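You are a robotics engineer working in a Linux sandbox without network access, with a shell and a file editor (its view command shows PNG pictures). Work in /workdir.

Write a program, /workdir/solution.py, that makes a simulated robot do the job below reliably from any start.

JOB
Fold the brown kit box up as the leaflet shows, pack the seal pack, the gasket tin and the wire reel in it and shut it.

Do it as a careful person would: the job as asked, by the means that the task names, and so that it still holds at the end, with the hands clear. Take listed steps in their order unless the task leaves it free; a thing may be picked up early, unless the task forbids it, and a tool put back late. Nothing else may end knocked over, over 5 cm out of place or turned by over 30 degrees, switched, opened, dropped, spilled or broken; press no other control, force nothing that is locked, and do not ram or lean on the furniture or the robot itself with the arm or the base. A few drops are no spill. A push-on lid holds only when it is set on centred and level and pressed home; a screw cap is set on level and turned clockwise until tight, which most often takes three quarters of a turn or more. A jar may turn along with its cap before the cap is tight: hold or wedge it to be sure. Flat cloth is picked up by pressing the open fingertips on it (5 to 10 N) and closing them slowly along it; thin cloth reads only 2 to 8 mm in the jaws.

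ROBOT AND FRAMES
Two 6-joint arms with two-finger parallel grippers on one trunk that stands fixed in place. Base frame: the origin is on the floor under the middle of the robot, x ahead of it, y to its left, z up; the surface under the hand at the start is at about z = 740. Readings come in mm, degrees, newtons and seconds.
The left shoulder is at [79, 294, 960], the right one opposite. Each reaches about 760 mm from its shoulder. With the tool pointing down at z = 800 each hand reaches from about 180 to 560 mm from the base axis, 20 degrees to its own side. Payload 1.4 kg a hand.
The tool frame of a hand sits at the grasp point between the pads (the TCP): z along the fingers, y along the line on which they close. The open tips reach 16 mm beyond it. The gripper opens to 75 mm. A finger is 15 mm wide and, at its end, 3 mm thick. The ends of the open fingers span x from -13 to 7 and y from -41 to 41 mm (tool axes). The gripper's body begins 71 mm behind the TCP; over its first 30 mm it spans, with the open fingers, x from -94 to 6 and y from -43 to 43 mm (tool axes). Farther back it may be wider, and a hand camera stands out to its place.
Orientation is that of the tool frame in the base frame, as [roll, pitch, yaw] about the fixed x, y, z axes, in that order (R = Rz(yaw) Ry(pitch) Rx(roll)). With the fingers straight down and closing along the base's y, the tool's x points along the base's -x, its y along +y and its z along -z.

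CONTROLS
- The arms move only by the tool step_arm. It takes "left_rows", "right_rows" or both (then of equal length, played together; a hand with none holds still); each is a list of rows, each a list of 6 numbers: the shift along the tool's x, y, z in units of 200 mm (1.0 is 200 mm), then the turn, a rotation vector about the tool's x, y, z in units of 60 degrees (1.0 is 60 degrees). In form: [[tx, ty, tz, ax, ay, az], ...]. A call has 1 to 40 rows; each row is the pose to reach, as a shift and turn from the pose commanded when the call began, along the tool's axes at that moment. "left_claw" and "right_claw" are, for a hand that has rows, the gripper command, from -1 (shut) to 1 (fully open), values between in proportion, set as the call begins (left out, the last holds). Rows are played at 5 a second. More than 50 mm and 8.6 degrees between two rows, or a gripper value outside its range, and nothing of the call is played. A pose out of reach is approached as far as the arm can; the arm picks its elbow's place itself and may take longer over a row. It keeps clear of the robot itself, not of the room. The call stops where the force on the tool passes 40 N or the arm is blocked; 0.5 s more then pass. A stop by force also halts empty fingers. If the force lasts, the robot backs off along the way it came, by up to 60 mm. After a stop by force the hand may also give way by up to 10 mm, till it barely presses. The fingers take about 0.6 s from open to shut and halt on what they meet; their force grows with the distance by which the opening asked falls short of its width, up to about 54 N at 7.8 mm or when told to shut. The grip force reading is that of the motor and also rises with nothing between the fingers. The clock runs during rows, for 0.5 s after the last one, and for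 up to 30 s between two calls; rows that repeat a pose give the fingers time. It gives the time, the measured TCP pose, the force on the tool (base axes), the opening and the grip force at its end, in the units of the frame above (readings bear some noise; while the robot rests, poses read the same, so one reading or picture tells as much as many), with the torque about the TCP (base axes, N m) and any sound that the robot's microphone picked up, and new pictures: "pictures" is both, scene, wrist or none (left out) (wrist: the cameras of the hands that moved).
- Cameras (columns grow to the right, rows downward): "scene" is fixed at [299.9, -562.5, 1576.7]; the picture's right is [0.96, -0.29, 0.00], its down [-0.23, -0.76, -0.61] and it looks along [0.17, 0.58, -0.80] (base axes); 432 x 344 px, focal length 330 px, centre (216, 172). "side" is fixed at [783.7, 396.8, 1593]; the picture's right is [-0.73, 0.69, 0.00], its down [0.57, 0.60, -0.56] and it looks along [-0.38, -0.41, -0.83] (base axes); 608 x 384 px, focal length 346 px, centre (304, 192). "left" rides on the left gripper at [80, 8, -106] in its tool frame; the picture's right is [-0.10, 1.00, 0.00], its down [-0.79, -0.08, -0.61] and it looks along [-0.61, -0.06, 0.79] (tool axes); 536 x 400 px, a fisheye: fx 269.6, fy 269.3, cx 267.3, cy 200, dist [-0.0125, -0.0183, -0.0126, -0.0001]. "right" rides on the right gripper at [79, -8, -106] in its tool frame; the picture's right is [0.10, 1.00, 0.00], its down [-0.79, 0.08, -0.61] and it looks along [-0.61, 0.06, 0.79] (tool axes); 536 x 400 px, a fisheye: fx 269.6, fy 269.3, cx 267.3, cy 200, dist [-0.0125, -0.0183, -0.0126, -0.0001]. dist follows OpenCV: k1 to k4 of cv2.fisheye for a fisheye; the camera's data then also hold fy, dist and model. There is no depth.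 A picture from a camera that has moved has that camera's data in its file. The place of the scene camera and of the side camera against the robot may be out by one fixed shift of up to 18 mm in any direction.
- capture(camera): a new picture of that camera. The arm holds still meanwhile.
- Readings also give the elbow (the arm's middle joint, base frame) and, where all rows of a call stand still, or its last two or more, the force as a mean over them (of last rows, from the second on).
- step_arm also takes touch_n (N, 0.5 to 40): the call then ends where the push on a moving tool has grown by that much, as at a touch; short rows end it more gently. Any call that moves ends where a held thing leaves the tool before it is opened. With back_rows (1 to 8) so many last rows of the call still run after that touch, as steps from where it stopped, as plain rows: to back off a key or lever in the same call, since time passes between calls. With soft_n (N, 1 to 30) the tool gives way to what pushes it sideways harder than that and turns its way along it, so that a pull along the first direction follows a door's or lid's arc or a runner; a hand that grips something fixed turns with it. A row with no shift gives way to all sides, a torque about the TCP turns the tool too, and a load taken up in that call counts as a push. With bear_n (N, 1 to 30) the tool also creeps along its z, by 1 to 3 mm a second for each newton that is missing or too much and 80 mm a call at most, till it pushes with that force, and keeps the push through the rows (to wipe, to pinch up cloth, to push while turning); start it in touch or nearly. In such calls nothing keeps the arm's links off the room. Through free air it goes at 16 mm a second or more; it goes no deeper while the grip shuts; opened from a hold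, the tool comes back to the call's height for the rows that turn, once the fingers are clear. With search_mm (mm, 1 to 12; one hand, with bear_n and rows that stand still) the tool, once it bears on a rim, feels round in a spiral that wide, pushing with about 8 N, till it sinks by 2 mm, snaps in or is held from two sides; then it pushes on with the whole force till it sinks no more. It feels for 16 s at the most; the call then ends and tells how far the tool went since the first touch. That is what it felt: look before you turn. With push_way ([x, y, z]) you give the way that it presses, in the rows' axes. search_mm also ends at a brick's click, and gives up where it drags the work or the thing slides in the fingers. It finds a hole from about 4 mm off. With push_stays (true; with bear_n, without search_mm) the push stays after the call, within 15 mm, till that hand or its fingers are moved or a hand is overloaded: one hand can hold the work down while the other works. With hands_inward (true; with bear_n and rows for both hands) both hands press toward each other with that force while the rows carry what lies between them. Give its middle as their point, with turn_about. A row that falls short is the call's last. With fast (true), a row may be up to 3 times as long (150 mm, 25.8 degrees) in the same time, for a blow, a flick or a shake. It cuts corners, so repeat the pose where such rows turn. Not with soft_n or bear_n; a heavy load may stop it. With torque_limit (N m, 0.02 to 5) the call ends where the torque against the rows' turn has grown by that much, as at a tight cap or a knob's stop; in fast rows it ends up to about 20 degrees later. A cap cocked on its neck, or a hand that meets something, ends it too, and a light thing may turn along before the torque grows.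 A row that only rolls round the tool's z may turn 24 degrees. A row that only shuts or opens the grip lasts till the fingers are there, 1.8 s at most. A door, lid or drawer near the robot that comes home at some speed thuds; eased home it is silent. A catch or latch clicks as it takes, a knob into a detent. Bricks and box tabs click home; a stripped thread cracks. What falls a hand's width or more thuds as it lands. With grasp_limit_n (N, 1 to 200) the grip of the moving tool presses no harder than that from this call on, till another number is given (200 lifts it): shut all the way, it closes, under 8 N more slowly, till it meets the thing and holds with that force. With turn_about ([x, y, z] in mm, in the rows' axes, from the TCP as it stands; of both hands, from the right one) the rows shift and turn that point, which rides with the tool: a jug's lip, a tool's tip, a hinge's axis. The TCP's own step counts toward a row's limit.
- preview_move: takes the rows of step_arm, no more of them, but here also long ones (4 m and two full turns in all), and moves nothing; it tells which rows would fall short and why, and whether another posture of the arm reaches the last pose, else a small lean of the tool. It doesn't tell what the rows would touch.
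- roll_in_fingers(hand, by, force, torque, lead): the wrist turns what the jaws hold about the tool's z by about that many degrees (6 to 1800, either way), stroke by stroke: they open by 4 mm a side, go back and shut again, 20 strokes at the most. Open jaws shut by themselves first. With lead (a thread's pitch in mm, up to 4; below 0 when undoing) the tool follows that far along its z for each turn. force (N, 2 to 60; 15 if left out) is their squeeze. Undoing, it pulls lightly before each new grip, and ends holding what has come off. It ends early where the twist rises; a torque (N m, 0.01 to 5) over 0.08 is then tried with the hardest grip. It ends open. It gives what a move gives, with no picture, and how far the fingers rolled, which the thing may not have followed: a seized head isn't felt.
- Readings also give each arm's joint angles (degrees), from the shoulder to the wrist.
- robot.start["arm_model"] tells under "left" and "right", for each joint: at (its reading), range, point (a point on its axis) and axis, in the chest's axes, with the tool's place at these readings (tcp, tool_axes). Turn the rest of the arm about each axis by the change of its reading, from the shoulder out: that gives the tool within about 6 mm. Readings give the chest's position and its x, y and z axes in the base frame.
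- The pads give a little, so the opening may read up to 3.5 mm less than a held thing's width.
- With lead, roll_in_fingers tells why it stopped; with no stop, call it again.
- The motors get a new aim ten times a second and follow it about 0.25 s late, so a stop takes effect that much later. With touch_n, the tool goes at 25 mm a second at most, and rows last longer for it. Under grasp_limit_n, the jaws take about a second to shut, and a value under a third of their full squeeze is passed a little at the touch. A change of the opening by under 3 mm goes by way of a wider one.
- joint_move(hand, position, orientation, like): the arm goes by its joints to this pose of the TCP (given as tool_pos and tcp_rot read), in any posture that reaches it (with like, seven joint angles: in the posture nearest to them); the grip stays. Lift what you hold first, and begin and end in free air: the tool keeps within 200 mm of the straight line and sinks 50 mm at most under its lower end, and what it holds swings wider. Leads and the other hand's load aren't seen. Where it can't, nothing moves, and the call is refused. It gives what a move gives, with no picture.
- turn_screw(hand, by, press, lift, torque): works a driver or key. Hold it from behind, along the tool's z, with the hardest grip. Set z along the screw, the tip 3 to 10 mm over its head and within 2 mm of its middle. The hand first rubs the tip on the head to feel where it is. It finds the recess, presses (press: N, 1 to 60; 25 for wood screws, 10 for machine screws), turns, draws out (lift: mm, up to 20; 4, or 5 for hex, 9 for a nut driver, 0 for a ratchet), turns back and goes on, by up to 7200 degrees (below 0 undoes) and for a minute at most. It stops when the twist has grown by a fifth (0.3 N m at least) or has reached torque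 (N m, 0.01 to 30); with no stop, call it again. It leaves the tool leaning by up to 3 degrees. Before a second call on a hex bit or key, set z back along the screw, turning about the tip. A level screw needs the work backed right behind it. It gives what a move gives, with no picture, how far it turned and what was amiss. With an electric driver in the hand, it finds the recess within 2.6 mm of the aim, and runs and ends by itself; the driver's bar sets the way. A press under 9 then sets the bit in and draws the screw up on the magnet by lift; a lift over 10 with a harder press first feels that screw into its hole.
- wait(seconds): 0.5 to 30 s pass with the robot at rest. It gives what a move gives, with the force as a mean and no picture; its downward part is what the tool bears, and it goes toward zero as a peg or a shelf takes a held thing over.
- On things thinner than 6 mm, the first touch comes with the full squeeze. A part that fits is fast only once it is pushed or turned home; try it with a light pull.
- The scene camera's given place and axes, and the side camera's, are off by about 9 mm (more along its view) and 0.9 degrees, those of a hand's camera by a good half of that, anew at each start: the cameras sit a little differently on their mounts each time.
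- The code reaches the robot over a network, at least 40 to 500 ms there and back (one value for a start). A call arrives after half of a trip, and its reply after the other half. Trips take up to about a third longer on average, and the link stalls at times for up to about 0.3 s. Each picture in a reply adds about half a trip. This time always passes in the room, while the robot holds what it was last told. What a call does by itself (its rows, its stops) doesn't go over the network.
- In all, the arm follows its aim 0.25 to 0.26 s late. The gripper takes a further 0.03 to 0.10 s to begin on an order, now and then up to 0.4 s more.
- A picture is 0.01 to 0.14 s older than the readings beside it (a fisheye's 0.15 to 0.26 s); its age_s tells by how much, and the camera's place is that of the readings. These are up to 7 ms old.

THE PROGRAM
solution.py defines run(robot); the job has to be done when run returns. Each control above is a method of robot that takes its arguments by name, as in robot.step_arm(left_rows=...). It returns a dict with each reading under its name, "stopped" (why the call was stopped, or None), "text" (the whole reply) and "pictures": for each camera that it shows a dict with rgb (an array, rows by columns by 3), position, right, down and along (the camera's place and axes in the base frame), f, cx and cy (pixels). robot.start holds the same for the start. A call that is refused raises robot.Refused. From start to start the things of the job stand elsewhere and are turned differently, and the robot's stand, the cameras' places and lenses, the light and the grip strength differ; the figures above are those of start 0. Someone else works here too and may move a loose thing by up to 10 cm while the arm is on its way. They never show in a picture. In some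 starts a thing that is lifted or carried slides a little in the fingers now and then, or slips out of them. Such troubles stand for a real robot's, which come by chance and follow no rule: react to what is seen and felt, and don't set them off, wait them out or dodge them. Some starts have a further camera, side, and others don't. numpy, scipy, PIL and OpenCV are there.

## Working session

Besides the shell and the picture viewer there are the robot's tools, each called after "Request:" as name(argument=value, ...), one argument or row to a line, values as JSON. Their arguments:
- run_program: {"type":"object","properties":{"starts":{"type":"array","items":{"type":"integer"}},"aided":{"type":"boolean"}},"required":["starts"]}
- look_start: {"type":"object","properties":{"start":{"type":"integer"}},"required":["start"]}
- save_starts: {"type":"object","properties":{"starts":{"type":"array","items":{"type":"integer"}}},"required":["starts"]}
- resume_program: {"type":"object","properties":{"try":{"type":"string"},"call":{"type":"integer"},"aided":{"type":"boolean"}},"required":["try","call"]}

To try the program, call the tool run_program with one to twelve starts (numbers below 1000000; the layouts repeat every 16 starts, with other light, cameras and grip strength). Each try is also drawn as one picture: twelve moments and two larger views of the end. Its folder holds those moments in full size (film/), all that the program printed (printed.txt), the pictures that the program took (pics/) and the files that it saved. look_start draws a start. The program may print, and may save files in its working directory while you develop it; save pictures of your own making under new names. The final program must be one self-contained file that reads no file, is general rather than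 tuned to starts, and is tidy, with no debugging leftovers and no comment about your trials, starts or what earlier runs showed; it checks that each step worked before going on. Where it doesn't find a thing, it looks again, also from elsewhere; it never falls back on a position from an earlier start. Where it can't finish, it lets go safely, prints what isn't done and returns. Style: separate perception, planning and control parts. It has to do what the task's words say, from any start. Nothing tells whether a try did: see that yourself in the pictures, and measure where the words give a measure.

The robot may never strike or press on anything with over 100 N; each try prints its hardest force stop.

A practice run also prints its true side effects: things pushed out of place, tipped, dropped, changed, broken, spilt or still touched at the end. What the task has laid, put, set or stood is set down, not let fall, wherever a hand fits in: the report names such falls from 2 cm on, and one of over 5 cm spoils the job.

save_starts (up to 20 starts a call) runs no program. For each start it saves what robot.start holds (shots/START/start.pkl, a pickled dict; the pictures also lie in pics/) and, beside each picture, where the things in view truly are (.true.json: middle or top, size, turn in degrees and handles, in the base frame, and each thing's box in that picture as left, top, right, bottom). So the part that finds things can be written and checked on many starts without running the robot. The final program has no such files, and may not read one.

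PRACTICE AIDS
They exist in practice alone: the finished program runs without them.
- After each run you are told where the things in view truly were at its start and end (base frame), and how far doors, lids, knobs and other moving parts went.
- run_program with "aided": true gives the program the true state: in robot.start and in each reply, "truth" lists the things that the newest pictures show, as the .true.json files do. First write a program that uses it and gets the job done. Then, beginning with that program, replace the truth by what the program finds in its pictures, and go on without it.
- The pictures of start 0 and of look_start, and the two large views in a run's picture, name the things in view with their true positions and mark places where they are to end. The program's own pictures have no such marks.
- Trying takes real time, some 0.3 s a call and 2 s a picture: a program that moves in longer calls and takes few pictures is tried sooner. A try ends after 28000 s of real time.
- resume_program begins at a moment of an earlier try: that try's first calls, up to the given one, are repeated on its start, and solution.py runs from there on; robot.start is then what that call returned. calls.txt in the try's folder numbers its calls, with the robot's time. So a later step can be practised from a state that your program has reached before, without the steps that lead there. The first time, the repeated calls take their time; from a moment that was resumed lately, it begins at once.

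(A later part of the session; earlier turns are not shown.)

Request:
run_program(
  starts=[102,103,104,105,106,107,108,109,110,111,112,115],
)

```text
start 102: the program ran to its end; ended at 1128 s after 429 calls; force stops 0; side effects: none; picture: runs/080_start102/film.png
truly, at the start (base frame, mm): brown kit box middle [422.0, -48.0, 741.0], turned -167.0 degrees; seal pack middle [296.0, 268.0, 750.0], turned -109.0 degrees; brown kit box inside top [423.0, -50.0, 743.0], turned -167.0 degrees; gasket tin middle [499.0, 295.0, 749.0], turned 12.0 degrees; wire reel middle [388.0, -380.0, 749.0], turned 29.0 degrees; brown kit box inner wall middle [385.0, 109.0, 741.0], turned to 0.0 degrees (shut 90.0, open 0.0); brown kit box wall top middle [391.0, 82.0, 741.0], turned to -0.0 degrees (shut 90.0, open 0.0); brown kit box front wall middle [398.0, 55.0, 741.0], turned to -0.0 degrees (shut 90.0, open 0.0); brown kit box right front ear middle [289.0, 30.0, 741.0], turned to -0.0 degrees (shut 90.0, open 0.0); brown kit box right back ear middle [339.0, -177.0, 741.0], turned to 0.0 degrees (shut 90.0, open 0.0); brown kit box right side middle [314.0, -74.0, 741.0], turned to 0.0 degrees (shut 90.0, open 0.0); brown kit box left front ear middle [505.0, 82.0, 741.0], turned to -0.0 degrees (shut 90.0, open 0.0); brown kit box back wall middle [447.0, -152.0, 741.0], turned to -0.0 degrees (shut 90.0, open 0.0); brown kit box right lid wing middle [373.0, -276.0, 741.0], turned to 0.0 degrees (shut 90.0, open 0.0); scrap tray middle [430.0, 435.0, 752.0], turned -90.0 degrees; brown kit box lid middle [471.0, -250.0, 741.0], turned to 0.0 degrees (shut 90.0, open 0.0)
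truly, at the end (base frame, mm): brown kit box middle [418.0, 30.0, 741.0], turned -178.0 degrees; seal pack middle [385.0, 55.0, 753.0], turned -178.0 degrees; brown kit box inside top [418.0, 28.0, 743.0], turned -178.0 degrees; gasket tin middle [454.0, 60.0, 752.0], turned -125.0 degrees; wire reel middle [432.0, -6.0, 752.0], turned 26.0 degrees; brown kit box wall top middle [416.0, 108.0, 791.0], turned to 78.6 degrees (shut 90.0, open 0.0); brown kit box right front ear middle [359.0, 107.0, 766.0], turned to 89.6 degrees (shut 90.0, open 0.0); brown kit box front wall middle [416.0, 112.0, 766.0], turned to 89.5 degrees (shut 90.0, open 0.0); brown kit box inner wall middle [416.0, 105.0, 768.0], turned to 100.4 degrees (shut 90.0, open 0.0); brown kit box lid flap middle [416.0, 100.0, 765.0], turned to 85.3 degrees (shut 90.0, open 0.0); brown kit box left front ear middle [474.0, 110.0, 766.0], turned to 89.6 degrees (shut 90.0, open 0.0); brown kit box right back ear middle [362.0, -50.0, 766.0], turned to 89.7 degrees (shut 90.0, open 0.0); brown kit box back wall middle [421.0, -53.0, 766.0], turned to 87.6 degrees (shut 90.0, open 0.0); scrap tray middle [430.0, 435.0, 752.0], turned -90.0 degrees; brown kit box lid middle [419.0, 23.0, 788.0], turned to 94.5 degrees (shut 90.0, open 0.0); brown kit box right side middle [332.0, 27.0, 766.0], turned to 89.8 degrees (shut 90.0, open 0.0)
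truly, parts that move: brown kit box inner wall turns from 90 (shut) to 0 (open) degrees: 0 at the start, 0 to 112 on the way, 100.4 at the end; brown kit box wall top turns from 90 (shut) to 0 (open) degrees: -0 at the start, -0 to 80.3 on the way, 78.6 at the end; brown kit box front wall turns from 90 (shut) to 0 (open) degrees: -0 at the start, -2.6 to 93.1 on the way, 89.5 at the end; brown kit box right front ear turns from 90 (shut) to 0 (open) degrees: -0 at the start, -3.7 to 146.5 on the way, 89.6 at the end; brown kit box right back ear turns from 90 (shut) to 0 (open) degrees: 0 at the start, -3.7 to 152.2 on the way, 89.7 at the end; brown kit box right side turns from 90 (shut) to 0 (open) degrees: 0 at the start, 0 to 136.3 on the way, 89.8 at the end; brown kit box left front ear turns from 90 (shut) to 0 (open) degrees: -0 at the start, -2.8 to 146 on the way, 89.6 at the end; brown kit box back wall turns from 90 (shut) to 0 (open) degrees: -0 at the start, -0 to 90.5 on the way, 87.6 at the end

start 103: the program ran to its end; ended at 978 s after 409 calls; force stops 0; side effects: none; picture: runs/080_start103/film.png
truly, at the start (base frame, mm): brown kit box middle [448.0, 60.0, 741.0], turned -160.0 degrees; seal pack middle [352.0, 328.0, 750.0], turned 34.0 degrees; brown kit box inside top [448.0, 58.0, 743.0], turned -160.0 degrees; gasket tin middle [470.0, 310.0, 749.0], turned -148.0 degrees; wire reel middle [490.0, -326.0, 749.0], turned 119.0 degrees; brown kit box right back ear middle [380.0, -78.0, 741.0], turned to 0.0 degrees (shut 90.0, open 0.0); brown kit box right side middle [344.0, 21.0, 741.0], turned to 0.0 degrees (shut 90.0, open 0.0); brown kit box right lid wing middle [426.0, -173.0, 741.0], turned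 to 0.0 degrees (shut 90.0, open 0.0); brown kit box inner wall middle [392.0, 211.0, 741.0], turned to 0.0 degrees (shut 90.0, open 0.0); brown kit box wall top middle [401.0, 185.0, 741.0], turned to -0.0 degrees (shut 90.0, open 0.0); brown kit box right front ear middle [306.0, 122.0, 741.0], turned to -0.0 degrees (shut 90.0, open 0.0); brown kit box front wall middle [411.0, 159.0, 741.0], turned to -0.0 degrees (shut 90.0, open 0.0); brown kit box back wall middle [485.0, -40.0, 741.0], turned to -0.0 degrees (shut 90.0, open 0.0); brown kit box lid middle [520.0, -135.0, 741.0], turned to 0.0 degrees (shut 90.0, open 0.0); brown kit box left front ear middle [515.0, 199.0, 741.0], turned to -0.0 degrees (shut 90.0, open 0.0); brown kit box lid flap middle [553.0, -225.0, 741.0], turned to 0.0 degrees (shut 90.0, open 0.0)
truly, at the end (base frame, mm): brown kit box middle [426.0, 34.0, 741.0], turned 177.0 degrees; seal pack middle [394.0, 63.0, 753.0], turned -1.0 degrees; brown kit box inside top [426.0, 32.0, 743.0], turned 177.0 degrees; gasket tin middle [466.0, 66.0, 752.0], turned -32.0 degrees; brown kit box wall top middle [430.0, 112.0, 791.0], turned to 80.3 degrees (shut 90.0, open 0.0); brown kit box right front ear middle [372.0, 115.0, 766.0], turned to 89.6 degrees (shut 90.0, open 0.0); brown kit box front wall middle [430.0, 116.0, 766.0], turned to 89.5 degrees (shut 90.0, open 0.0); brown kit box inner wall middle [430.0, 108.0, 768.0], turned to 98.8 degrees (shut 90.0, open 0.0); brown kit box left front ear middle [487.0, 109.0, 766.0], turned to 89.6 degrees (shut 90.0, open 0.0); brown kit box back wall middle [422.0, -49.0, 766.0], turned to 87.6 degrees (shut 90.0, open 0.0); brown kit box right back ear middle [363.0, -42.0, 766.0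], turned to 89.6 degrees (shut 90.0, open 0.0); brown kit box right side middle [339.0, 38.0, 766.0], turned to 89.7 degrees (shut 90.0, open 0.0); brown kit box lid middle [426.0, 27.0, 787.0], turned to 94.8 degrees (shut 90.0, open 0.0); brown kit box right lid wing middle [344.0, 33.0, 768.0], turned to 91.3 degrees (shut 90.0, open 0.0); brown kit box left back ear middle [481.0, -47.0, 766.0], turned to 89.8 degrees (shut 90.0, open 0.0); scrap tray middle [430.0, 485.0, 752.0], turned -90.0 degrees
truly, parts that move: brown kit box right back ear turns from 90 (shut) to 0 (open) degrees: 0 at the start, -4 to 153.5 on the way, 89.6 at the end; brown kit box right side turns from 90 (shut) to 0 (open) degrees: 0 at the start, 0 to 136.5 on the way, 89.7 at the end; brown kit box right lid wing turns from 90 (shut) to 0 (open) degrees: 0 at the start, 0 to 154.7 on the way, 91.3 at the end; brown kit box inner wall turns from 90 (shut) to 0 (open) degrees: 0 at the start, 0 to 107.4 on the way, 98.8 at the end; brown kit box wall top turns from 90 (shut) to 0 (open) degrees: -0 at the start, -0 to 93.3 on the way, 80.3 at the end; brown kit box right front ear turns from 90 (shut) to 0 (open) degrees: -0 at the start, -4 to 147.4 on the way, 89.6 at the end; brown kit box front wall turns from 90 (shut) to 0 (open) degrees: -0 at the start, -0.1 to 93 on the way, 89.5 at the end; brown kit box back wall turns from 90 (shut) to 0 (open) degrees: -0 at the start, -2.3 to 90.5 on the way, 87.6 at the end

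start 104: the program ran to its end; ended at 1049 s after 435 calls; force stops 0; side effects: none; picture: runs/080_start104/film.png
truly, at the start (base frame, mm): brown kit box middle [412.0, -82.0, 741.0], turned -174.0 degrees; seal pack middle [423.0, 163.0, 750.0], turned 98.0 degrees; brown kit box inside top [412.0, -84.0, 743.0], turned -174.0 degrees; gasket tin middle [561.0, 121.0, 749.0], turned 148.0 degrees; wire reel middle [429.0, -482.0, 749.0], turned -59.0 degrees; brown kit box right back ear middle [313.0, -200.0, 741.0], turned to 0.0 degrees (shut 90.0, open 0.0); brown kit box right lid wing middle [335.0, -303.0, 741.0], turned to 0.0 degrees (shut 90.0, open 0.0); brown kit box back wall middle [424.0, -188.0, 741.0], turned to -0.0 degrees (shut 90.0, open 0.0); diaphragm middle [420.0, 525.0, 751.0], turned -90.0 degrees; brown kit box lid middle [435.0, -288.0, 741.0], turned to 0.0 degrees (shut 90.0, open 0.0); brown kit box right side middle [302.0, -95.0, 741.0], turned to 0.0 degrees (shut 90.0, open 0.0); scrap tray middle [480.0, 385.0, 752.0], turned -90.0 degrees; ring nut middle [375.0, 620.0, 748.0], turned -90.0 degrees; brown kit box lid flap middle [445.0, -384.0, 741.0], turned to 0.0 degrees (shut 90.0, open 0.0); brown kit box left back ear middle [534.0, -175.0, 741.0], turned to 0.0 degrees (shut 90.0, open 0.0); brown kit box left lid wing middle [535.0, -281.0, 741.0], turned to 0.0 degrees (shut 90.0, open 0.0)
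truly, at the end (base frame, mm): brown kit box middle [425.0, 30.0, 741.0], turned 180.0 degrees; seal pack middle [395.0, 56.0, 753.0], turned 179.0 degrees; brown kit box inside top [425.0, 28.0, 743.0], turned 180.0 degrees; gasket tin middle [465.0, 61.0, 752.0], turned 125.0 degrees; wire reel middle [436.0, -1.0, 752.0], turned -21.0 degrees; brown kit box wall top middle [425.0, 109.0, 791.0], turned to 80.8 degrees (shut 90.0, open 0.0); brown kit box right front ear middle [368.0, 109.0, 766.0], turned to 89.6 degrees (shut 90.0, open 0.0); brown kit box front wall middle [425.0, 112.0, 766.0], turned to 89.5 degrees (shut 90.0, open 0.0); brown kit box inner wall middle [425.0, 105.0, 767.0], turned to 98.3 degrees (shut 90.0, open 0.0); brown kit box lid flap middle [425.0, 100.0, 764.0], turned to 84.9 degrees (shut 90.0, open 0.0); brown kit box left front ear middle [483.0, 108.0, 766.0], turned to 89.6 degrees (shut 90.0, open 0.0); scrap tray middle [480.0, 385.0, 752.0], turned -90.0 degrees; brown kit box right back ear middle [365.0, -48.0, 766.0], turned to 90.0 degrees (shut 90.0, open 0.0); brown kit box back wall middle [425.0, -53.0, 766.0], turned to 87.7 degrees (shut 90.0, open 0.0); brown kit box lid middle [425.0, 23.0, 787.0], turned to 94.8 degrees (shut 90.0, open 0.0); brown kit box right side middle [338.0, 31.0, 766.0], turned to 89.7 degrees (shut 90.0, open 0.0)
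truly, parts that move: brown kit box right back ear turns from 90 (shut) to 0 (open) degrees: 0 at the start, -4.5 to 153.5 on the way, 90 at the end; brown kit box right lid wing turns from 90 (shut) to 0 (open) degrees: 0 at the start, 0 to 154.7 on the way, 91.7 at the end; brown kit box back wall turns from 90 (shut) to 0 (open) degrees: -0 at the start, -0.9 to 90.5 on the way, 87.7 at the end; brown kit box lid turns from 90 (shut) to 0 (open) degrees: 0 at the start, 0 to 94.8 on the way, 94.8 at the end; brown kit box right side turns from 90 (shut) to 0 (open) degrees: 0 at the start, 0 to 136.7 on the way, 89.7 at the end; brown kit box lid flap turns from 90 (shut) to 0 (open) degrees: 0 at the start, -16 to 109.2 on the way, 84.9 at the end; brown kit box left back ear turns from 90 (shut) to 0 (open) degrees: 0 at the start, -2.7 to 155.7 on the way, 90.4 at the end; brown kit box left lid wing turns from 90 (shut) to 0 (open) degrees: 0 at the start, 0 to 156.2 on the way, 92.8 at the end

start 105: the program ran to its end; ended at 1031 s after 431 calls; force stops 0; side effects: none; picture: runs/080_start105/film.png
truly, at the start (base frame, mm): brown kit box middle [459.0, 9.0, 741.0], turned 172.0 degrees; seal pack middle [366.0, 333.0, 750.0], turned 47.0 degrees; brown kit box inside top [459.0, 8.0, 743.0], turned 172.0 degrees; gasket tin middle [537.0, 332.0, 749.0], turned -178.0 degrees; wire reel middle [438.0, -338.0, 749.0], turned -62.0 degrees; brown kit box right front ear middle [365.0, 131.0, 741.0], turned to -0.0 degrees (shut 90.0, open 0.0); brown kit box inner wall middle [483.0, 169.0, 741.0], turned to 0.0 degrees (shut 90.0, open 0.0); brown kit box wall top middle [479.0, 142.0, 741.0], turned to -0.0 degrees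 (shut 90.0, open 0.0); brown kit box front wall middle [475.0, 114.0, 741.0], turned to -0.0 degrees (shut 90.0, open 0.0); brown kit box lid flap middle [416.0, -291.0, 741.0], turned to 0.0 degrees (shut 90.0, open 0.0); brown kit box right side middle [349.0, 25.0, 741.0], turned to 0.0 degrees (shut 90.0, open 0.0); brown kit box lid middle [430.0, -196.0, 741.0], turned to 0.0 degrees (shut 90.0, open 0.0); brown kit box left front ear middle [585.0, 100.0, 741.0], turned to -0.0 degrees (shut 90.0, open 0.0); brown kit box right lid wing middle [329.0, -185.0, 741.0], turned to 0.0 degrees (shut 90.0, open 0.0); scrap tray middle [480.0, 485.0, 752.0], turned -90.0 degrees; brown kit box right back ear middle [334.0, -80.0, 741.0], turned to 0.0 degrees (shut 90.0, open 0.0)
truly, at the end (base frame, mm): brown kit box middle [435.0, 28.0, 741.0], turned 176.0 degrees; seal pack middle [405.0, 53.0, 753.0], turned -4.0 degrees; brown kit box inside top [435.0, 26.0, 743.0], turned 176.0 degrees; gasket tin middle [478.0, 58.0, 752.0], turned -2.0 degrees; wire reel middle [446.0, -6.0, 752.0], turned -66.0 degrees; brown kit box wall top middle [441.0, 106.0, 791.0], turned to 79.5 degrees (shut 90.0, open 0.0); brown kit box right front ear middle [383.0, 110.0, 766.0], turned to 89.6 degrees (shut 90.0, open 0.0); brown kit box front wall middle [441.0, 109.0, 766.0], turned to 89.5 degrees (shut 90.0, open 0.0); brown kit box inner wall middle [440.0, 102.0, 768.0], turned to 99.5 degrees (shut 90.0, open 0.0); brown kit box lid flap middle [440.0, 98.0, 764.0], turned to 85.2 degrees (shut 90.0, open 0.0); brown kit box left front ear middle [498.0, 102.0, 766.0], turned to 89.6 degrees (shut 90.0, open 0.0); brown kit box right back ear middle [371.0, -46.0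, 766.0], turned to 90.6 degrees (shut 90.0, open 0.0); brown kit box back wall middle [430.0, -55.0, 766.0], turned to 87.9 degrees (shut 90.0, open 0.0); brown kit box right side middle [349.0, 33.0, 766.0], turned to 89.7 degrees (shut 90.0, open 0.0); brown kit box right lid wing middle [354.0, 29.0, 768.0], turned to 91.6 degrees (shut 90.0, open 0.0); brown kit box lid middle [435.0, 21.0, 787.0], turned to 94.6 degrees (shut 90.0, open 0.0)
truly, parts that move: brown kit box right front ear turns from 90 (shut) to 0 (open) degrees: -0 at the start, -4.6 to 146.9 on the way, 89.6 at the end; brown kit box inner wall turns from 90 (shut) to 0 (open) degrees: 0 at the start, 0 to 111.4 on the way, 99.5 at the end; brown kit box wall top turns from 90 (shut) to 0 (open) degrees: -0 at the start, -0 to 81.2 on the way, 79.5 at the end; brown kit box front wall turns from 90 (shut) to 0 (open) degrees: -0 at the start, -1.6 to 93 on the way, 89.5 at the end; brown kit box lid flap turns from 90 (shut) to 0 (open) degrees: 0 at the start, -16.9 to 111.4 on the way, 85.2 at the end; brown kit box right side turns from 90 (shut) to 0 (open) degrees: 0 at the start, 0 to 136.8 on the way, 89.7 at the end; brown kit box lid turns from 90 (shut) to 0 (open) degrees: 0 at the start, -0.1 to 94.6 on the way, 94.6 at the end; brown kit box left front ear turns from 90 (shut) to 0 (open) degrees: -0 at the start, -2.6 to 148.2 on the way, 89.6 at the end

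start 106: the program ran to its end; ended at 1036 s after 408 calls; force stops 0; side effects: none; picture: runs/080_start106/film.png
truly, at the start (base frame, mm): brown kit box middle [475.0, 85.0, 741.0], turned -162.0 degrees; seal pack middle [419.0, 399.0, 750.0], turned 20.0 degrees; brown kit box inside top [476.0, 83.0, 743.0], turned -162.0 degrees; gasket tin middle [545.0, 319.0, 749.0], turned 176.0 degrees; wire reel middle [525.0, -344.0, 749.0], turned -146.0 degrees; brown kit box right front ear middle [336.0, 153.0, 741.0], turned to -0.0 degrees (shut 90.0, open 0.0); brown kit box right back ear middle [402.0, -50.0, 741.0], turned to 0.0 degrees (shut 90.0, open 0.0); brown kit box right side middle [369.0, 51.0, 741.0], turned to 0.0 degrees (shut 90.0, open 0.0); brown kit box wall top middle [434.0, 212.0, 741.0], turned to -0.0 degrees (shut 90.0, open 0.0); brown kit box inner wall middle [426.0, 238.0, 741.0], turned to 0.0 degrees (shut 90.0, open 0.0); brown kit box front wall middle [443.0, 186.0, 741.0], turned to -0.0 degrees (shut 90.0, open 0.0); brown kit box right lid wing middle [443.0, -147.0, 741.0], turned to 0.0 degrees (shut 90.0, open 0.0); brown kit box back wall middle [508.0, -17.0, 741.0], turned to -0.0 degrees (shut 90.0, open 0.0); brown kit box left front ear middle [548.0, 221.0, 741.0], turned to -0.0 degrees (shut 90.0, open 0.0); brown kit box lid middle [538.0, -113.0, 741.0], turned to 0.0 degrees (shut 90.0, open 0.0); brown kit box left side middle [581.0, 119.0, 741.0], turned to 0.0 degrees (shut 90.0, open 0.0)
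truly, at the end (base frame, mm): brown kit box middle [445.0, 32.0, 741.0], turned 174.0 degrees; seal pack middle [416.0, 60.0, 753.0], turned -6.0 degrees; brown kit box inside top [445.0, 30.0, 743.0], turned 174.0 degrees; gasket tin middle [488.0, 58.0, 752.0], turned 31.0 degrees; wire reel middle [453.0, -4.0, 752.0], turned -100.0 degrees; brown kit box right front ear middle [396.0, 115.0, 766.0], turned to 89.6 degrees (shut 90.0, open 0.0); brown kit box wall top middle [453.0, 110.0, 791.0], turned to 80.7 degrees (shut 90.0, open 0.0); brown kit box front wall middle [453.0, 113.0, 766.0], turned to 89.5 degrees (shut 90.0, open 0.0); brown kit box inner wall middle [453.0, 106.0, 767.0], turned to 98.3 degrees (shut 90.0, open 0.0); brown kit box lid flap middle [452.0, 101.0, 764.0], turned to 85.0 degrees (shut 90.0, open 0.0); brown kit box left front ear middle [510.0, 104.0, 766.0], turned to 89.6 degrees (shut 90.0, open 0.0); brown kit box right back ear middle [379.0, -41.0, 766.0], turned to 89.7 degrees (shut 90.0, open 0.0); brown kit box back wall middle [437.0, -51.0, 766.0], turned to 87.6 degrees (shut 90.0, open 0.0); brown kit box right side middle [359.0, 40.0, 766.0], turned to 89.7 degrees (shut 90.0, open 0.0); brown kit box right lid wing middle [364.0, 35.0, 768.0], turned to 91.1 degrees (shut 90.0, open 0.0); brown kit box lid middle [445.0, 25.0, 787.0], turned to 94.7 degrees (shut 90.0, open 0.0)
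truly, parts that move: brown kit box right front ear turns from 90 (shut) to 0 (open) degrees: -0 at the start, -5.6 to 146.7 on the way, 89.6 at the end; brown kit box right back ear turns from 90 (shut) to 0 (open) degrees: 0 at the start, -5.6 to 152.1 on the way, 89.7 at the end; brown kit box right side turns from 90 (shut) to 0 (open) degrees: 0 at the start, 0 to 137.3 on the way, 89.7 at the end; brown kit box wall top turns from 90 (shut) to 0 (open) degrees: -0 at the start, -0 to 98 on the way, 80.7 at the end; brown kit box inner wall turns from 90 (shut) to 0 (open) degrees: 0 at the start, 0 to 108.8 on the way, 98.3 at the end; brown kit box front wall turns from 90 (shut) to 0 (open) degrees: -0 at the start, -3.5 to 93 on the way, 89.5 at the end; brown kit box right lid wing turns from 90 (shut) to 0 (open) degrees: 0 at the start, 0 to 154.4 on the way, 91.1 at the end; brown kit box back wall turns from 90 (shut) to 0 (open) degrees: -0 at the start, -3 to 90.5 on the way, 87.6 at the end

start 107: the program ran to its end; ended at 1039 s after 479 calls; force stops 0; side effects: none; picture: runs/080_start107/film.png
truly, at the start (base frame, mm): brown kit box middle [325.0, -53.0, 741.0], turned -160.0 degrees; seal pack middle [272.0, 235.0, 750.0], turned 14.0 degrees; brown kit box inside top [325.0, -54.0, 743.0], turned -160.0 degrees; gasket tin middle [443.0, 264.0, 749.0], turned -27.0 degrees; wire reel middle [350.0, -468.0, 749.0], turned 81.0 degrees; brown kit box inner wall middle [269.0, 99.0, 741.0], turned to 0.0 degrees (shut 90.0, open 0.0); brown kit box wall top middle [278.0, 73.0, 741.0], turned to -0.0 degrees (shut 90.0, open 0.0); brown kit box front wall middle [288.0, 47.0, 741.0], turned to -0.0 degrees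 (shut 90.0, open 0.0); brown kit box left front ear middle [392.0, 86.0, 741.0], turned to -0.0 degrees (shut 90.0, open 0.0); brown kit box right back ear middle [257.0, -190.0, 741.0], turned to 0.0 degrees (shut 90.0, open 0.0); brown kit box back wall middle [361.0, -153.0, 741.0], turned to -0.0 degrees (shut 90.0, open 0.0); brown kit box right side middle [220.0, -91.0, 741.0], turned to 0.0 degrees (shut 90.0, open 0.0); brown kit box right lid wing middle [302.0, -285.0, 741.0], turned to 0.0 degrees (shut 90.0, open 0.0); brown kit box right front ear middle [183.0, 10.0, 741.0], turned to -0.0 degrees (shut 90.0, open 0.0); brown kit box lid middle [396.0, -247.0, 741.0], turned to 0.0 degrees (shut 90.0, open 0.0); brown kit box left side middle [429.0, -15.0, 741.0], turned to 0.0 degrees (shut 90.0, open 0.0)
truly, at the end (base frame, mm): brown kit box middle [409.0, 22.0, 741.0], turned 176.0 degrees; seal pack middle [381.0, 50.0, 753.0], turned -1.0 degrees; brown kit box inside top [409.0, 20.0, 743.0], turned 176.0 degrees; gasket tin middle [451.0, 49.0, 752.0], turned -92.0 degrees; brown kit box wall top middle [414.0, 100.0, 791.0], turned to 79.4 degrees (shut 90.0, open 0.0); brown kit box right front ear middle [357.0, 104.0, 766.0], turned to 89.6 degrees (shut 90.0, open 0.0); brown kit box front wall middle [415.0, 104.0, 766.0], turned to 89.5 degrees (shut 90.0, open 0.0); brown kit box inner wall middle [414.0, 97.0, 768.0], turned to 99.8 degrees (shut 90.0, open 0.0); scrap tray middle [380.0, 385.0, 752.0], turned -90.0 degrees; brown kit box lid flap middle [414.0, 92.0, 764.0], turned to 84.8 degrees (shut 90.0, open 0.0); brown kit box left front ear middle [472.0, 96.0, 766.0], turned to 89.6 degrees (shut 90.0, open 0.0); brown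 kit box back wall middle [403.0, -60.0, 766.0], turned to 87.6 degrees (shut 90.0, open 0.0); brown kit box right back ear middle [344.0, -52.0, 766.0], turned to 90.1 degrees (shut 90.0, open 0.0); brown kit box left back ear middle [462.0, -60.0, 766.0], turned to 90.1 degrees (shut 90.0, open 0.0); brown kit box lid middle [408.0, 15.0, 787.0], turned to 94.8 degrees (shut 90.0, open 0.0); brown kit box right side middle [322.0, 28.0, 766.0], turned to 89.7 degrees (shut 90.0, open 0.0)
truly, parts that move: brown kit box inner wall turns from 90 (shut) to 0 (open) degrees: 0 at the start, 0 to 108.2 on the way, 99.8 at the end; brown kit box wall top turns from 90 (shut) to 0 (open) degrees: -0 at the start, -0 to 85.8 on the way, 79.4 at the end; brown kit box front wall turns from 90 (shut) to 0 (open) degrees: -0 at the start, -0.7 to 93.1 on the way, 89.5 at the end; brown kit box left front ear turns from 90 (shut) to 0 (open) degrees: -0 at the start, -2.3 to 148.1 on the way, 89.6 at the end; brown kit box right back ear turns from 90 (shut) to 0 (open) degrees: 0 at the start, -3.5 to 154 on the way, 90.1 at the end; brown kit box back wall turns from 90 (shut) to 0 (open) degrees: -0 at the start, -2.4 to 90.5 on the way, 87.6 at the end; brown kit box right side turns from 90 (shut) to 0 (open) degrees: 0 at the start, 0 to 136.2 on the way, 89.7 at the end; brown kit box right lid wing turns from 90 (shut) to 0 (open) degrees: 0 at the start, 0 to 154.1 on the way, 90.7 at the end

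start 108: the program ran to its end; ended at 896 s after 391 calls; force stops 0; side effects: none; picture: runs/080_start108/film.png
truly, at the start (base frame, mm): brown kit box middle [424.0, 27.0, 741.0], turned -175.0 degrees; seal pack middle [353.0, 302.0, 750.0], turned 137.0 degrees; brown kit box inside top [425.0, 25.0, 743.0], turned -175.0 degrees; gasket tin middle [560.0, 323.0, 749.0], turned 17.0 degrees; wire reel middle [328.0, -395.0, 749.0], turned -145.0 degrees; brown kit box right back ear middle [322.0, -88.0, 741.0], turned to 0.0 degrees (shut 90.0, open 0.0); brown kit box right lid wing middle [341.0, -191.0, 741.0], turned to 0.0 degrees (shut 90.0, open 0.0); brown kit box back wall middle [433.0, -79.0, 741.0], turned to -0.0 degrees (shut 90.0, open 0.0); brown kit box right side middle [314.0, 18.0, 741.0], turned to 0.0 degrees (shut 90.0, open 0.0); brown kit box lid middle [441.0, -180.0, 741.0], turned to 0.0 degrees (shut 90.0, open 0.0); diaphragm middle [370.0, 575.0, 751.0], turned -90.0 degrees; scrap tray middle [430.0, 435.0, 752.0], turned -90.0 degrees; brown kit box lid flap middle [449.0, -276.0, 741.0], turned to 0.0 degrees (shut 90.0, open 0.0); ring nut middle [325.0, 670.0, 748.0], turned -90.0 degrees; brown kit box left back ear middle [544.0, -69.0, 741.0], turned to 0.0 degrees (shut 90.0, open 0.0); brown kit box right front ear middle [305.0, 125.0, 741.0], turned to -0.0 degrees (shut 90.0, open 0.0)
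truly, at the end (base frame, mm): brown kit box middle [419.0, 39.0, 741.0], turned 176.0 degrees; wire reel middle [429.0, 3.0, 752.0], turned -89.0 degrees; brown kit box wall top middle [425.0, 117.0, 791.0], turned to 78.0 degrees (shut 90.0, open 0.0); brown kit box right front ear middle [368.0, 121.0, 766.0], turned to 89.6 degrees (shut 90.0, open 0.0); brown kit box front wall middle [425.0, 121.0, 766.0], turned to 89.6 degrees (shut 90.0, open 0.0); brown kit box inner wall middle [425.0, 113.0, 768.0], turned to 100.9 degrees (shut 90.0, open 0.0); brown kit box lid flap middle [424.0, 109.0, 764.0], turned to 85.0 degrees (shut 90.0, open 0.0); brown kit box right side middle [333.0, 45.0, 766.0], turned to 89.7 degrees (shut 90.0, open 0.0); brown kit box lid middle [419.0, 32.0, 787.0], turned to 94.8 degrees (shut 90.0, open 0.0); brown kit box back wall middle [413.0, -43.0, 766.0], turned to 87.7 degrees (shut 90.0, open 0.0); brown kit box right lid wing middle [338.0, 40.0, 768.0], turned to 91.0 degrees (shut 90.0, open 0.0); scrap tray middle [430.0, 435.0, 752.0], turned -90.0 degrees; brown kit box left back ear middle [473.0, -43.0, 766.0], turned to 90.2 degrees (shut 90.0, open 0.0); brown kit box left lid wing middle [500.0, 28.0, 768.0], turned to 92.8 degrees (shut 90.0, open 0.0); brown kit box left side middle [506.0, 33.0, 766.0], turned to 89.7 degrees (shut 90.0, open 0.0); diaphragm middle [370.0, 575.0, 751.0], turned -90.0 degrees
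truly, parts that move: brown kit box right back ear turns from 90 (shut) to 0 (open) degrees: 0 at the start, -4.4 to 150.3 on the way, 89.4 at the end; brown kit box right lid wing turns from 90 (shut) to 0 (open) degrees: 0 at the start, 0 to 154.5 on the way, 91 at the end; brown kit box back wall turns from 90 (shut) to 0 (open) degrees: -0 at the start, -4.2 to 90.5 on the way, 87.7 at the end; brown kit box right side turns from 90 (shut) to 0 (open) degrees: 0 at the start, 0 to 136.7 on the way, 89.7 at the end; brown kit box lid turns from 90 (shut) to 0 (open) degrees: 0 at the start, 0 to 94.8 on the way, 94.8 at the end; brown kit box lid flap turns from 90 (shut) to 0 (open) degrees: 0 at the start, -16 to 112.5 on the way, 85 at the end; brown kit box left back ear turns from 90 (shut) to 0 (open) degrees: 0 at the start, -2.3 to 153.5 on the way, 90.2 at the end; brown kit box right front ear turns from 90 (shut) to 0 (open) degrees: -0 at the start, -4.4 to 146.3 on the way, 89.6 at the end

start 109: the program ran to its end; ended at 983 s after 412 calls; force stops 0; side effects: none; picture: runs/080_start109/film.png
truly, at the start (base frame, mm): brown kit box middle [422.0, 47.0, 741.0], turned 166.0 degrees; seal pack middle [370.0, 352.0, 750.0], turned 1.0 degrees; brown kit box inside top [421.0, 45.0, 743.0], turned 166.0 degrees; gasket tin middle [512.0, 305.0, 749.0], turned 82.0 degrees; wire reel middle [478.0, -500.0, 749.0], turned -43.0 degrees; brown kit box right back ear middle [289.0, -29.0, 741.0], turned to 0.0 degrees (shut 90.0, open 0.0); brown kit box right front ear middle [340.0, 178.0, 741.0], turned to -0.0 degrees (shut 90.0, open 0.0); brown kit box right lid wing middle [273.0, -133.0, 741.0], turned to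 0.0 degrees (shut 90.0, open 0.0); brown kit box back wall middle [396.0, -56.0, 741.0], turned to -0.0 degrees (shut 90.0, open 0.0); brown kit box inner wall middle [461.0, 204.0, 741.0], turned to -0.0 degrees (shut 90.0, open 0.0); brown kit box wall top middle [454.0, 177.0, 741.0], turned to -0.0 degrees (shut 90.0, open 0.0); brown kit box lid middle [372.0, -154.0, 741.0], turned to -0.0 degrees (shut 90.0, open 0.0); brown kit box front wall middle [447.0, 150.0, 741.0], turned to -0.0 degrees (shut 90.0, open 0.0); brown kit box right side middle [314.0, 74.0, 741.0], turned to -0.0 degrees (shut 90.0, open 0.0); brown kit box lid flap middle [349.0, -248.0, 741.0], turned to 0.0 degrees (shut 90.0, open 0.0); brown kit box left lid wing middle [469.0, -182.0, 741.0], turned to 0.0 degrees (shut 90.0, open 0.0)
truly, at the end (base frame, mm): brown kit box middle [423.0, 37.0, 741.0], turned 178.0 degrees; seal pack middle [391.0, 65.0, 753.0], turned -2.0 degrees; brown kit box inside top [423.0, 35.0, 743.0], turned 178.0 degrees; wire reel middle [434.0, 1.0, 752.0], turned -5.0 degrees; brown kit box wall top middle [425.0, 115.0, 791.0], turned to 80.6 degrees (shut 90.0, open 0.0); brown kit box right front ear middle [368.0, 117.0, 766.0], turned to 89.6 degrees (shut 90.0, open 0.0); brown kit box front wall middle [425.0, 119.0, 766.0], turned to 89.5 degrees (shut 90.0, open 0.0); brown kit box inner wall middle [425.0, 112.0, 767.0], turned to 98.6 degrees (shut 90.0, open 0.0); brown kit box lid flap middle [425.0, 107.0, 764.0], turned to 84.9 degrees (shut 90.0, open 0.0); brown kit box left front ear middle [483.0, 113.0, 766.0], turned to 89.6 degrees (shut 90.0, open 0.0); brown kit box right back ear middle [361.0, -40.0, 766.0], turned to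 89.8 degrees (shut 90.0, open 0.0); brown kit box back wall middle [420.0, -46.0, 766.0], turned to 87.6 degrees (shut 90.0, open 0.0); brown kit box lid middle [423.0, 30.0, 787.0], turned to 94.7 degrees (shut 90.0, open 0.0); brown kit box right side middle [336.0, 40.0, 766.0], turned to 89.7 degrees (shut 90.0, open 0.0); brown kit box right lid wing middle [341.0, 35.0, 768.0], turned to 91.6 degrees (shut 90.0, open 0.0); scrap tray middle [480.0, 435.0, 752.0], turned -90.0 degrees
truly, parts that move: brown kit box right back ear turns from 90 (shut) to 0 (open) degrees: 0 at the start, -5.1 to 152.6 on the way, 89.8 at the end; brown kit box right front ear turns from 90 (shut) to 0 (open) degrees: -0 at the start, -5.1 to 147.6 on the way, 89.6 at the end; brown kit box right lid wing turns from 90 (shut) to 0 (open) degrees: 0 at the start, 0 to 155.2 on the way, 91.6 at the end; brown kit box back wall turns from 90 (shut) to 0 (open) degrees: -0 at the start, -2.2 to 90.5 on the way, 87.6 at the end; brown kit box inner wall turns from 90 (shut) to 0 (open) degrees: -0 at the start, -0 to 108.4 on the way, 98.6 at the end; brown kit box wall top turns from 90 (shut) to 0 (open) degrees: -0 at the start, -0 to 98.1 on the way, 80.6 at the end; brown kit box lid turns from 90 (shut) to 0 (open) degrees: -0 at the start, -0 to 94.7 on the way, 94.7 at the end; brown kit box front wall turns from 90 (shut) to 0 (open) degrees: -0 at the start, -0.9 to 92.8 on the way, 89.5 at the end

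start 110: the program ran to its end; ended at 964 s after 424 calls; force stops 0; side effects: none; picture: runs/080_start110/film.png
truly, at the start (base frame, mm): brown kit box middle [472.0, -63.0, 741.0], turned 157.0 degrees; seal pack middle [557.0, 231.0, 750.0], turned -156.0 degrees; brown kit box inside top [471.0, -64.0, 743.0], turned 157.0 degrees; gasket tin middle [431.0, 255.0, 749.0], turned -125.0 degrees; wire reel middle [315.0, -421.0, 749.0], turned 131.0 degrees; brown kit box right back ear middle [328.0, -116.0, 741.0], turned to 0.0 degrees (shut 90.0, open 0.0); brown kit box back wall middle [430.0, -160.0, 741.0], turned to -0.0 degrees (shut 90.0, open 0.0); brown kit box right lid wing middle [296.0, -217.0, 741.0], turned to 0.0 degrees (shut 90.0, open 0.0); brown kit box lid middle [391.0, -253.0, 741.0], turned to 0.0 degrees (shut 90.0, open 0.0); brown kit box right side middle [369.0, -19.0, 741.0], turned to 0.0 degrees (shut 90.0, open 0.0); brown kit box lid flap middle [353.0, -342.0, 741.0], turned to 0.0 degrees (shut 90.0, open 0.0); brown kit box left back ear middle [532.0, -203.0, 741.0], turned to 0.0 degrees (shut 90.0, open 0.0); brown kit box left lid wing middle [482.0, -296.0, 741.0], turned to 0.0 degrees (shut 90.0, open 0.0); brown kit box left side middle [574.0, -106.0, 741.0], turned to 0.0 degrees (shut 90.0, open 0.0); brown kit box right front ear middle [411.0, 80.0, 741.0], turned to -0.0 degrees (shut 90.0, open 0.0); brown kit box front wall middle [513.0, 35.0, 741.0], turned to -0.0 degrees (shut 90.0, open 0.0)
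truly, at the end (base frame, mm): brown kit box middle [423.0, 22.0, 741.0], turned 173.0 degrees; seal pack middle [392.0, 52.0, 753.0], turned 173.0 degrees; brown kit box inside top [423.0, 21.0, 743.0], turned 173.0 degrees; gasket tin middle [465.0, 50.0, 752.0], turned 49.0 degrees; wire reel middle [429.0, -13.0, 752.0], turned 121.0 degrees; brown kit box wall top middle [433.0, 100.0, 791.0], turned to 80.7 degrees (shut 90.0, open 0.0); brown kit box right front ear middle [376.0, 107.0, 766.0], turned to 89.6 degrees (shut 90.0, open 0.0); brown kit box front wall middle [433.0, 103.0, 766.0], turned to 89.5 degrees (shut 90.0, open 0.0); brown kit box inner wall middle [432.0, 96.0, 767.0], turned to 98.4 degrees (shut 90.0, open 0.0); brown kit box lid flap middle [432.0, 92.0, 764.0], turned to 84.9 degrees (shut 90.0, open 0.0); scrap tray middle [430.0, 385.0, 752.0], turned -90.0 degrees; brown kit box back wall middle [413.0, -60.0, 766.0], turned to 87.6 degrees (shut 90.0, open 0.0); brown kit box left front ear middle [489.0, 93.0, 766.0], turned to 89.6 degrees (shut 90.0, open 0.0); brown kit box right back ear middle [355.0, -48.0, 766.0], turned to 90.0 degrees (shut 90.0, open 0.0); brown kit box left back ear middle [473.0, -62.0, 766.0], turned to 90.0 degrees (shut 90.0, open 0.0); brown kit box right side middle [337.0, 32.0, 766.0], turned to 89.7 degrees (shut 90.0, open 0.0)
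truly, parts that move: brown kit box right back ear turns from 90 (shut) to 0 (open) degrees: 0 at the start, -6.3 to 152.6 on the way, 90 at the end; brown kit box back wall turns from 90 (shut) to 0 (open) degrees: -0 at the start, -1.6 to 90.6 on the way, 87.6 at the end; brown kit box right lid wing turns from 90 (shut) to 0 (open) degrees: 0 at the start, 0 to 153.9 on the way, 90.8 at the end; brown kit box lid turns from 90 (shut) to 0 (open) degrees: 0 at the start, 0 to 94.8 on the way, 94.8 at the end; brown kit box right side turns from 90 (shut) to 0 (open) degrees: 0 at the start, 0 to 137.6 on the way, 89.7 at the end; brown kit box lid flap turns from 90 (shut) to 0 (open) degrees: 0 at the start, -16.7 to 112.7 on the way, 84.9 at the end; brown kit box left back ear turns from 90 (shut) to 0 (open) degrees: 0 at the start, -2.4 to 153.6 on the way, 90 at the end; brown kit box left lid wing turns from 90 (shut) to 0 (open) degrees: 0 at the start, 0 to 155 on the way, 91.8 at the end

start 111: the program ran to its end; ended at 1092 s after 495 calls; force stops 0; side effects: none; picture: runs/080_start111/film.png
truly, at the start (base frame, mm): brown kit box middle [343.0, 107.0, 741.0], turned 165.0 degrees; seal pack middle [313.0, 372.0, 750.0], turned 19.0 degrees; brown kit box inside top [343.0, 106.0, 743.0], turned 165.0 degrees; gasket tin middle [515.0, 379.0, 749.0], turned -76.0 degrees; wire reel middle [254.0, -435.0, 749.0], turned -21.0 degrees; brown kit box back wall middle [316.0, 4.0, 741.0], turned to -0.0 degrees (shut 90.0, open 0.0); brown kit box right back ear middle [209.0, 33.0, 741.0], turned to 0.0 degrees (shut 90.0, open 0.0); brown kit box lid middle [290.0, -93.0, 741.0], turned to 0.0 degrees (shut 90.0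, open 0.0); brown kit box right lid wing middle [192.0, -70.0, 741.0], turned to 0.0 degrees (shut 90.0, open 0.0); brown kit box right side middle [236.0, 136.0, 741.0], turned to 0.0 degrees (shut 90.0, open 0.0); brown kit box left back ear middle [423.0, -23.0, 741.0], turned to 0.0 degrees (shut 90.0, open 0.0); brown kit box left lid wing middle [387.0, -122.0, 741.0], turned to 0.0 degrees (shut 90.0, open 0.0); brown kit box lid flap middle [265.0, -186.0, 741.0], turned to 0.0 degrees (shut 90.0, open 0.0); brown kit box inner wall middle [385.0, 263.0, 741.0], turned to -0.0 degrees (shut 90.0, open 0.0); brown kit box wall top middle [378.0, 237.0, 741.0], turned to -0.0 degrees (shut 90.0, open 0.0); brown kit box right front ear middle [263.0, 240.0, 741.0], turned to -0.0 degrees (shut 90.0, open 0.0)
truly, at the end (base frame, mm): brown kit box middle [414.0, 30.0, 741.0], turned 174.0 degrees; seal pack middle [383.0, 60.0, 753.0], turned -6.0 degrees; brown kit box inside top [414.0, 28.0, 743.0], turned 174.0 degrees; gasket tin middle [456.0, 58.0, 752.0], turned 71.0 degrees; wire reel middle [424.0, -8.0, 752.0], turned -26.0 degrees; brown kit box wall top middle [422.0, 108.0, 791.0], turned to 78.7 degrees (shut 90.0, open 0.0); brown kit box right front ear middle [365.0, 114.0, 766.0], turned to 89.6 degrees (shut 90.0, open 0.0); brown kit box front wall middle [422.0, 111.0, 766.0], turned to 89.5 degrees (shut 90.0, open 0.0); brown kit box inner wall middle [422.0, 104.0, 768.0], turned to 100.3 degrees (shut 90.0, open 0.0); brown kit box lid flap middle [421.0, 100.0, 764.0], turned to 85.2 degrees (shut 90.0, open 0.0); brown kit box left front ear middle [479.0, 102.0, 766.0], turned to 89.6 degrees (shut 90.0, open 0.0); brown kit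 box back wall middle [406.0, -52.0, 766.0], turned to 87.7 degrees (shut 90.0, open 0.0); brown kit box right back ear middle [348.0, -42.0, 766.0], turned to 90.2 degrees (shut 90.0, open 0.0); brown kit box right side middle [328.0, 38.0, 766.0], turned to 89.7 degrees (shut 90.0, open 0.0); brown kit box lid middle [414.0, 23.0, 787.0], turned to 94.6 degrees (shut 90.0, open 0.0); brown kit box right lid wing middle [333.0, 33.0, 768.0], turned to 91.9 degrees (shut 90.0, open 0.0)
truly, parts that move: brown kit box back wall turns from 90 (shut) to 0 (open) degrees: -0 at the start, -1.4 to 90.6 on the way, 87.7 at the end; brown kit box right back ear turns from 90 (shut) to 0 (open) degrees: 0 at the start, -4.8 to 152.4 on the way, 90.2 at the end; brown kit box lid turns from 90 (shut) to 0 (open) degrees: 0 at the start, -0.1 to 94.6 on the way, 94.6 at the end; brown kit box right lid wing turns from 90 (shut) to 0 (open) degrees: 0 at the start, 0 to 155.9 on the way, 91.9 at the end; brown kit box right side turns from 90 (shut) to 0 (open) degrees: 0 at the start, 0 to 136.8 on the way, 89.7 at the end; brown kit box left back ear turns from 90 (shut) to 0 (open) degrees: 0 at the start, -2.1 to 154 on the way, 90.7 at the end; brown kit box left lid wing turns from 90 (shut) to 0 (open) degrees: 0 at the start, 0 to 155.5 on the way, 92.1 at the end; brown kit box lid flap turns from 90 (shut) to 0 (open) degrees: 0 at the start, -16.9 to 113.1 on the way, 85.2 at the end

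start 112: the program ran to its end; ended at 1047 s after 426 calls; force stops 0; side effects: none; picture: runs/080_start112/film.png
truly, at the start (base frame, mm): brown kit box middle [478.0, 71.0, 741.0], turned 166.0 degrees; seal pack middle [410.0, 310.0, 750.0], turned 142.0 degrees; brown kit box inside top [478.0, 69.0, 743.0], turned 166.0 degrees; gasket tin middle [624.0, 304.0, 749.0], turned -106.0 degrees; wire reel middle [470.0, -361.0, 749.0], turned 126.0 degrees; brown kit box right lid wing middle [331.0, -110.0, 741.0], turned to 0.0 degrees (shut 90.0, open 0.0); brown kit box right back ear middle [346.0, -6.0, 741.0], turned to 0.0 degrees (shut 90.0, open 0.0); brown kit box lid middle [430.0, -131.0, 741.0], turned to -0.0 degrees (shut 90.0, open 0.0); brown kit box back wall middle [453.0, -33.0, 741.0], turned to -0.0 degrees (shut 90.0, open 0.0); brown kit box lid flap middle [407.0, -225.0, 741.0], turned to 0.0 degrees (shut 90.0, open 0.0); ring nut middle [425.0, 670.0, 748.0], turned -90.0 degrees; diaphragm middle [470.0, 575.0, 751.0], turned -90.0 degrees; brown kit box right side middle [370.0, 97.0, 741.0], turned to 0.0 degrees (shut 90.0, open 0.0); brown kit box left lid wing middle [527.0, -158.0, 741.0], turned to 0.0 degrees (shut 90.0, open 0.0); brown kit box left back ear middle [561.0, -58.0, 741.0], turned to 0.0 degrees (shut 90.0, open 0.0); scrap tray middle [530.0, 435.0, 752.0], turned -90.0 degrees
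truly, at the end (base frame, mm): brown kit box middle [450.0, 43.0, 741.0], turned 175.0 degrees; seal pack middle [421.0, 69.0, 753.0], turned 175.0 degrees; brown kit box inside top [450.0, 41.0, 743.0], turned 175.0 degrees; gasket tin middle [491.0, 71.0, 752.0], turned -62.0 degrees; wire reel middle [458.0, 5.0, 752.0], turned -120.0 degrees; brown kit box right front ear middle [399.0, 126.0, 766.0], turned to 89.6 degrees (shut 90.0, open 0.0); brown kit box wall top middle [456.0, 121.0, 791.0], turned to 78.1 degrees (shut 90.0, open 0.0); brown kit box front wall middle [456.0, 125.0, 766.0], turned to 89.6 degrees (shut 90.0, open 0.0); brown kit box inner wall middle [456.0, 118.0, 768.0], turned to 100.9 degrees (shut 90.0, open 0.0); brown kit box lid flap middle [455.0, 113.0, 764.0], turned to 85.2 degrees (shut 90.0, open 0.0); brown kit box left front ear middle [513.0, 117.0, 766.0], turned to 89.6 degrees (shut 90.0, open 0.0); brown kit box right side middle [364.0, 50.0, 766.0], turned to 89.7 degrees (shut 90.0, open 0.0); brown kit box right lid wing middle [368.0, 45.0, 768.0], turned to 91.7 degrees (shut 90.0, open 0.0); brown kit box lid middle [449.0, 36.0, 787.0], turned to 94.6 degrees (shut 90.0, open 0.0); brown kit box right back ear middle [385.0, -30.0, 766.0], turned to 90.3 degrees (shut 90.0, open 0.0); brown kit box back wall middle [443.0, -39.0, 766.0], turned to 87.6 degrees (shut 90.0, open 0.0)
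truly, parts that move: brown kit box right lid wing turns from 90 (shut) to 0 (open) degrees: 0 at the start, 0 to 155.4 on the way, 91.7 at the end; brown kit box right back ear turns from 90 (shut) to 0 (open) degrees: 0 at the start, -4.6 to 153.1 on the way, 90.3 at the end; brown kit box lid turns from 90 (shut) to 0 (open) degrees: -0 at the start, -0 to 94.6 on the way, 94.6 at the end; brown kit box back wall turns from 90 (shut) to 0 (open) degrees: -0 at the start, -2.4 to 90.6 on the way, 87.6 at the end; brown kit box lid flap turns from 90 (shut) to 0 (open) degrees: 0 at the start, -16.5 to 112.8 on the way, 85.2 at the end; brown kit box right side turns from 90 (shut) to 0 (open) degrees: 0 at the start, 0 to 136.8 on the way, 89.7 at the end; brown kit box left lid wing turns from 90 (shut) to 0 (open) degrees: 0 at the start, 0 to 154.8 on the way, 91.8 at the end; brown kit box left back ear turns from 90 (shut) to 0 (open) degrees: 0 at the start, -2.6 to 155.4 on the way, 90.4 at the end

start 115: the program ran to its end; ended at 1091 s after 473 calls; force stops 0; side effects: none; picture: runs/080_start115/film.png
truly, at the start (base frame, mm): brown kit box middle [386.0, -194.0, 741.0], turned 149.0 degrees; seal pack middle [330.0, 199.0, 750.0], turned 167.0 degrees; brown kit box inside top [386.0, -196.0, 743.0], turned 149.0 degrees; gasket tin middle [448.0, 172.0, 749.0], turned -145.0 degrees; wire reel middle [262.0, -565.0, 749.0], turned -54.0 degrees; brown kit box right front ear middle [347.0, -45.0, 741.0], turned to -0.0 degrees (shut 90.0, open 0.0); brown kit box right side middle [291.0, -137.0, 741.0], turned to 0.0 degrees (shut 90.0, open 0.0); brown kit box back wall middle [332.0, -285.0, 741.0], turned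 to -0.0 degrees (shut 90.0, open 0.0); brown kit box right back ear middle [237.0, -228.0, 741.0], turned to 0.0 degrees (shut 90.0, open 0.0); brown kit box lid middle [280.0, -372.0, 741.0], turned to -0.0 degrees (shut 90.0, open 0.0); brown kit box right lid wing middle [191.0, -323.0, 741.0], turned to 0.0 degrees (shut 90.0, open 0.0); brown kit box front wall middle [441.0, -103.0, 741.0], turned to -0.0 degrees (shut 90.0, open 0.0); brown kit box wall top middle [456.0, -79.0, 741.0], turned to -0.0 degrees (shut 90.0, open 0.0); brown kit box inner wall middle [470.0, -56.0, 741.0], turned to 0.0 degrees (shut 90.0, open 0.0); brown kit box left back ear middle [427.0, -342.0, 741.0], turned to 0.0 degrees (shut 90.0, open 0.0); brown kit box left lid wing middle [364.0, -427.0, 741.0], turned to 0.0 degrees (shut 90.0, open 0.0)
truly, at the end (base frame, mm): brown kit box middle [413.0, 17.0, 741.0], turned 179.0 degrees; seal pack middle [377.0, 42.0, 753.0], turned 179.0 degrees; brown kit box inside top [413.0, 15.0, 743.0], turned 179.0 degrees; gasket tin middle [450.0, 45.0, 752.0], turned 173.0 degrees; wire reel middle [427.0, -15.0, 752.0], turned -56.0 degrees; scrap tray middle [380.0, 335.0, 752.0], turned -90.0 degrees; brown kit box wall top middle [414.0, 95.0, 791.0], turned to 79.1 degrees (shut 90.0, open 0.0); brown kit box right front ear middle [357.0, 96.0, 766.0], turned to 89.6 degrees (shut 90.0, open 0.0); brown kit box front wall middle [414.0, 98.0, 766.0], turned to 89.5 degrees (shut 90.0, open 0.0); brown kit box inner wall middle [414.0, 91.0, 768.0], turned to 99.9 degrees (shut 90.0, open 0.0); brown kit box lid flap middle [414.0, 87.0, 764.0], turned to 85.0 degrees (shut 90.0, open 0.0); brown kit box left front ear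 middle [471.0, 94.0, 766.0], turned to 89.6 degrees (shut 90.0, open 0.0); brown kit box back wall middle [411.0, -66.0, 766.0], turned to 87.6 degrees (shut 90.0, open 0.0); brown kit box right back ear middle [352.0, -61.0, 766.0], turned to 89.5 degrees (shut 90.0, open 0.0); brown kit box left back ear middle [470.0, -63.0, 766.0], turned to 90.2 degrees (shut 90.0, open 0.0); brown kit box lid middle [412.0, 10.0, 787.0], turned to 94.8 degrees (shut 90.0, open 0.0)
truly, parts that move: brown kit box right front ear turns from 90 (shut) to 0 (open) degrees: -0 at the start, -4.5 to 145.9 on the way, 89.6 at the end; brown kit box right side turns from 90 (shut) to 0 (open) degrees: 0 at the start, 0 to 136.7 on the way, 88.7 at the end; brown kit box back wall turns from 90 (shut) to 0 (open) degrees: -0 at the start, -2.5 to 90.5 on the way, 87.6 at the end; brown kit box right back ear turns from 90 (shut) to 0 (open) degrees: 0 at the start, -4.5 to 150.7 on the way, 89.5 at the end; brown kit box lid turns from 90 (shut) to 0 (open) degrees: -0 at the start, -0 to 94.8 on the way, 94.8 at the end; brown kit box right lid wing turns from 90 (shut) to 0 (open) degrees: 0 at the start, 0 to 154 on the way, 91 at the end; brown kit box front wall turns from 90 (shut) to 0 (open) degrees: -0 at the start, -2.1 to 93 on the way, 89.5 at the end; brown kit box wall top turns from 90 (shut) to 0 (open) degrees: -0 at the start, -0.1 to 80.9 on the way, 79.1 at the end
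```

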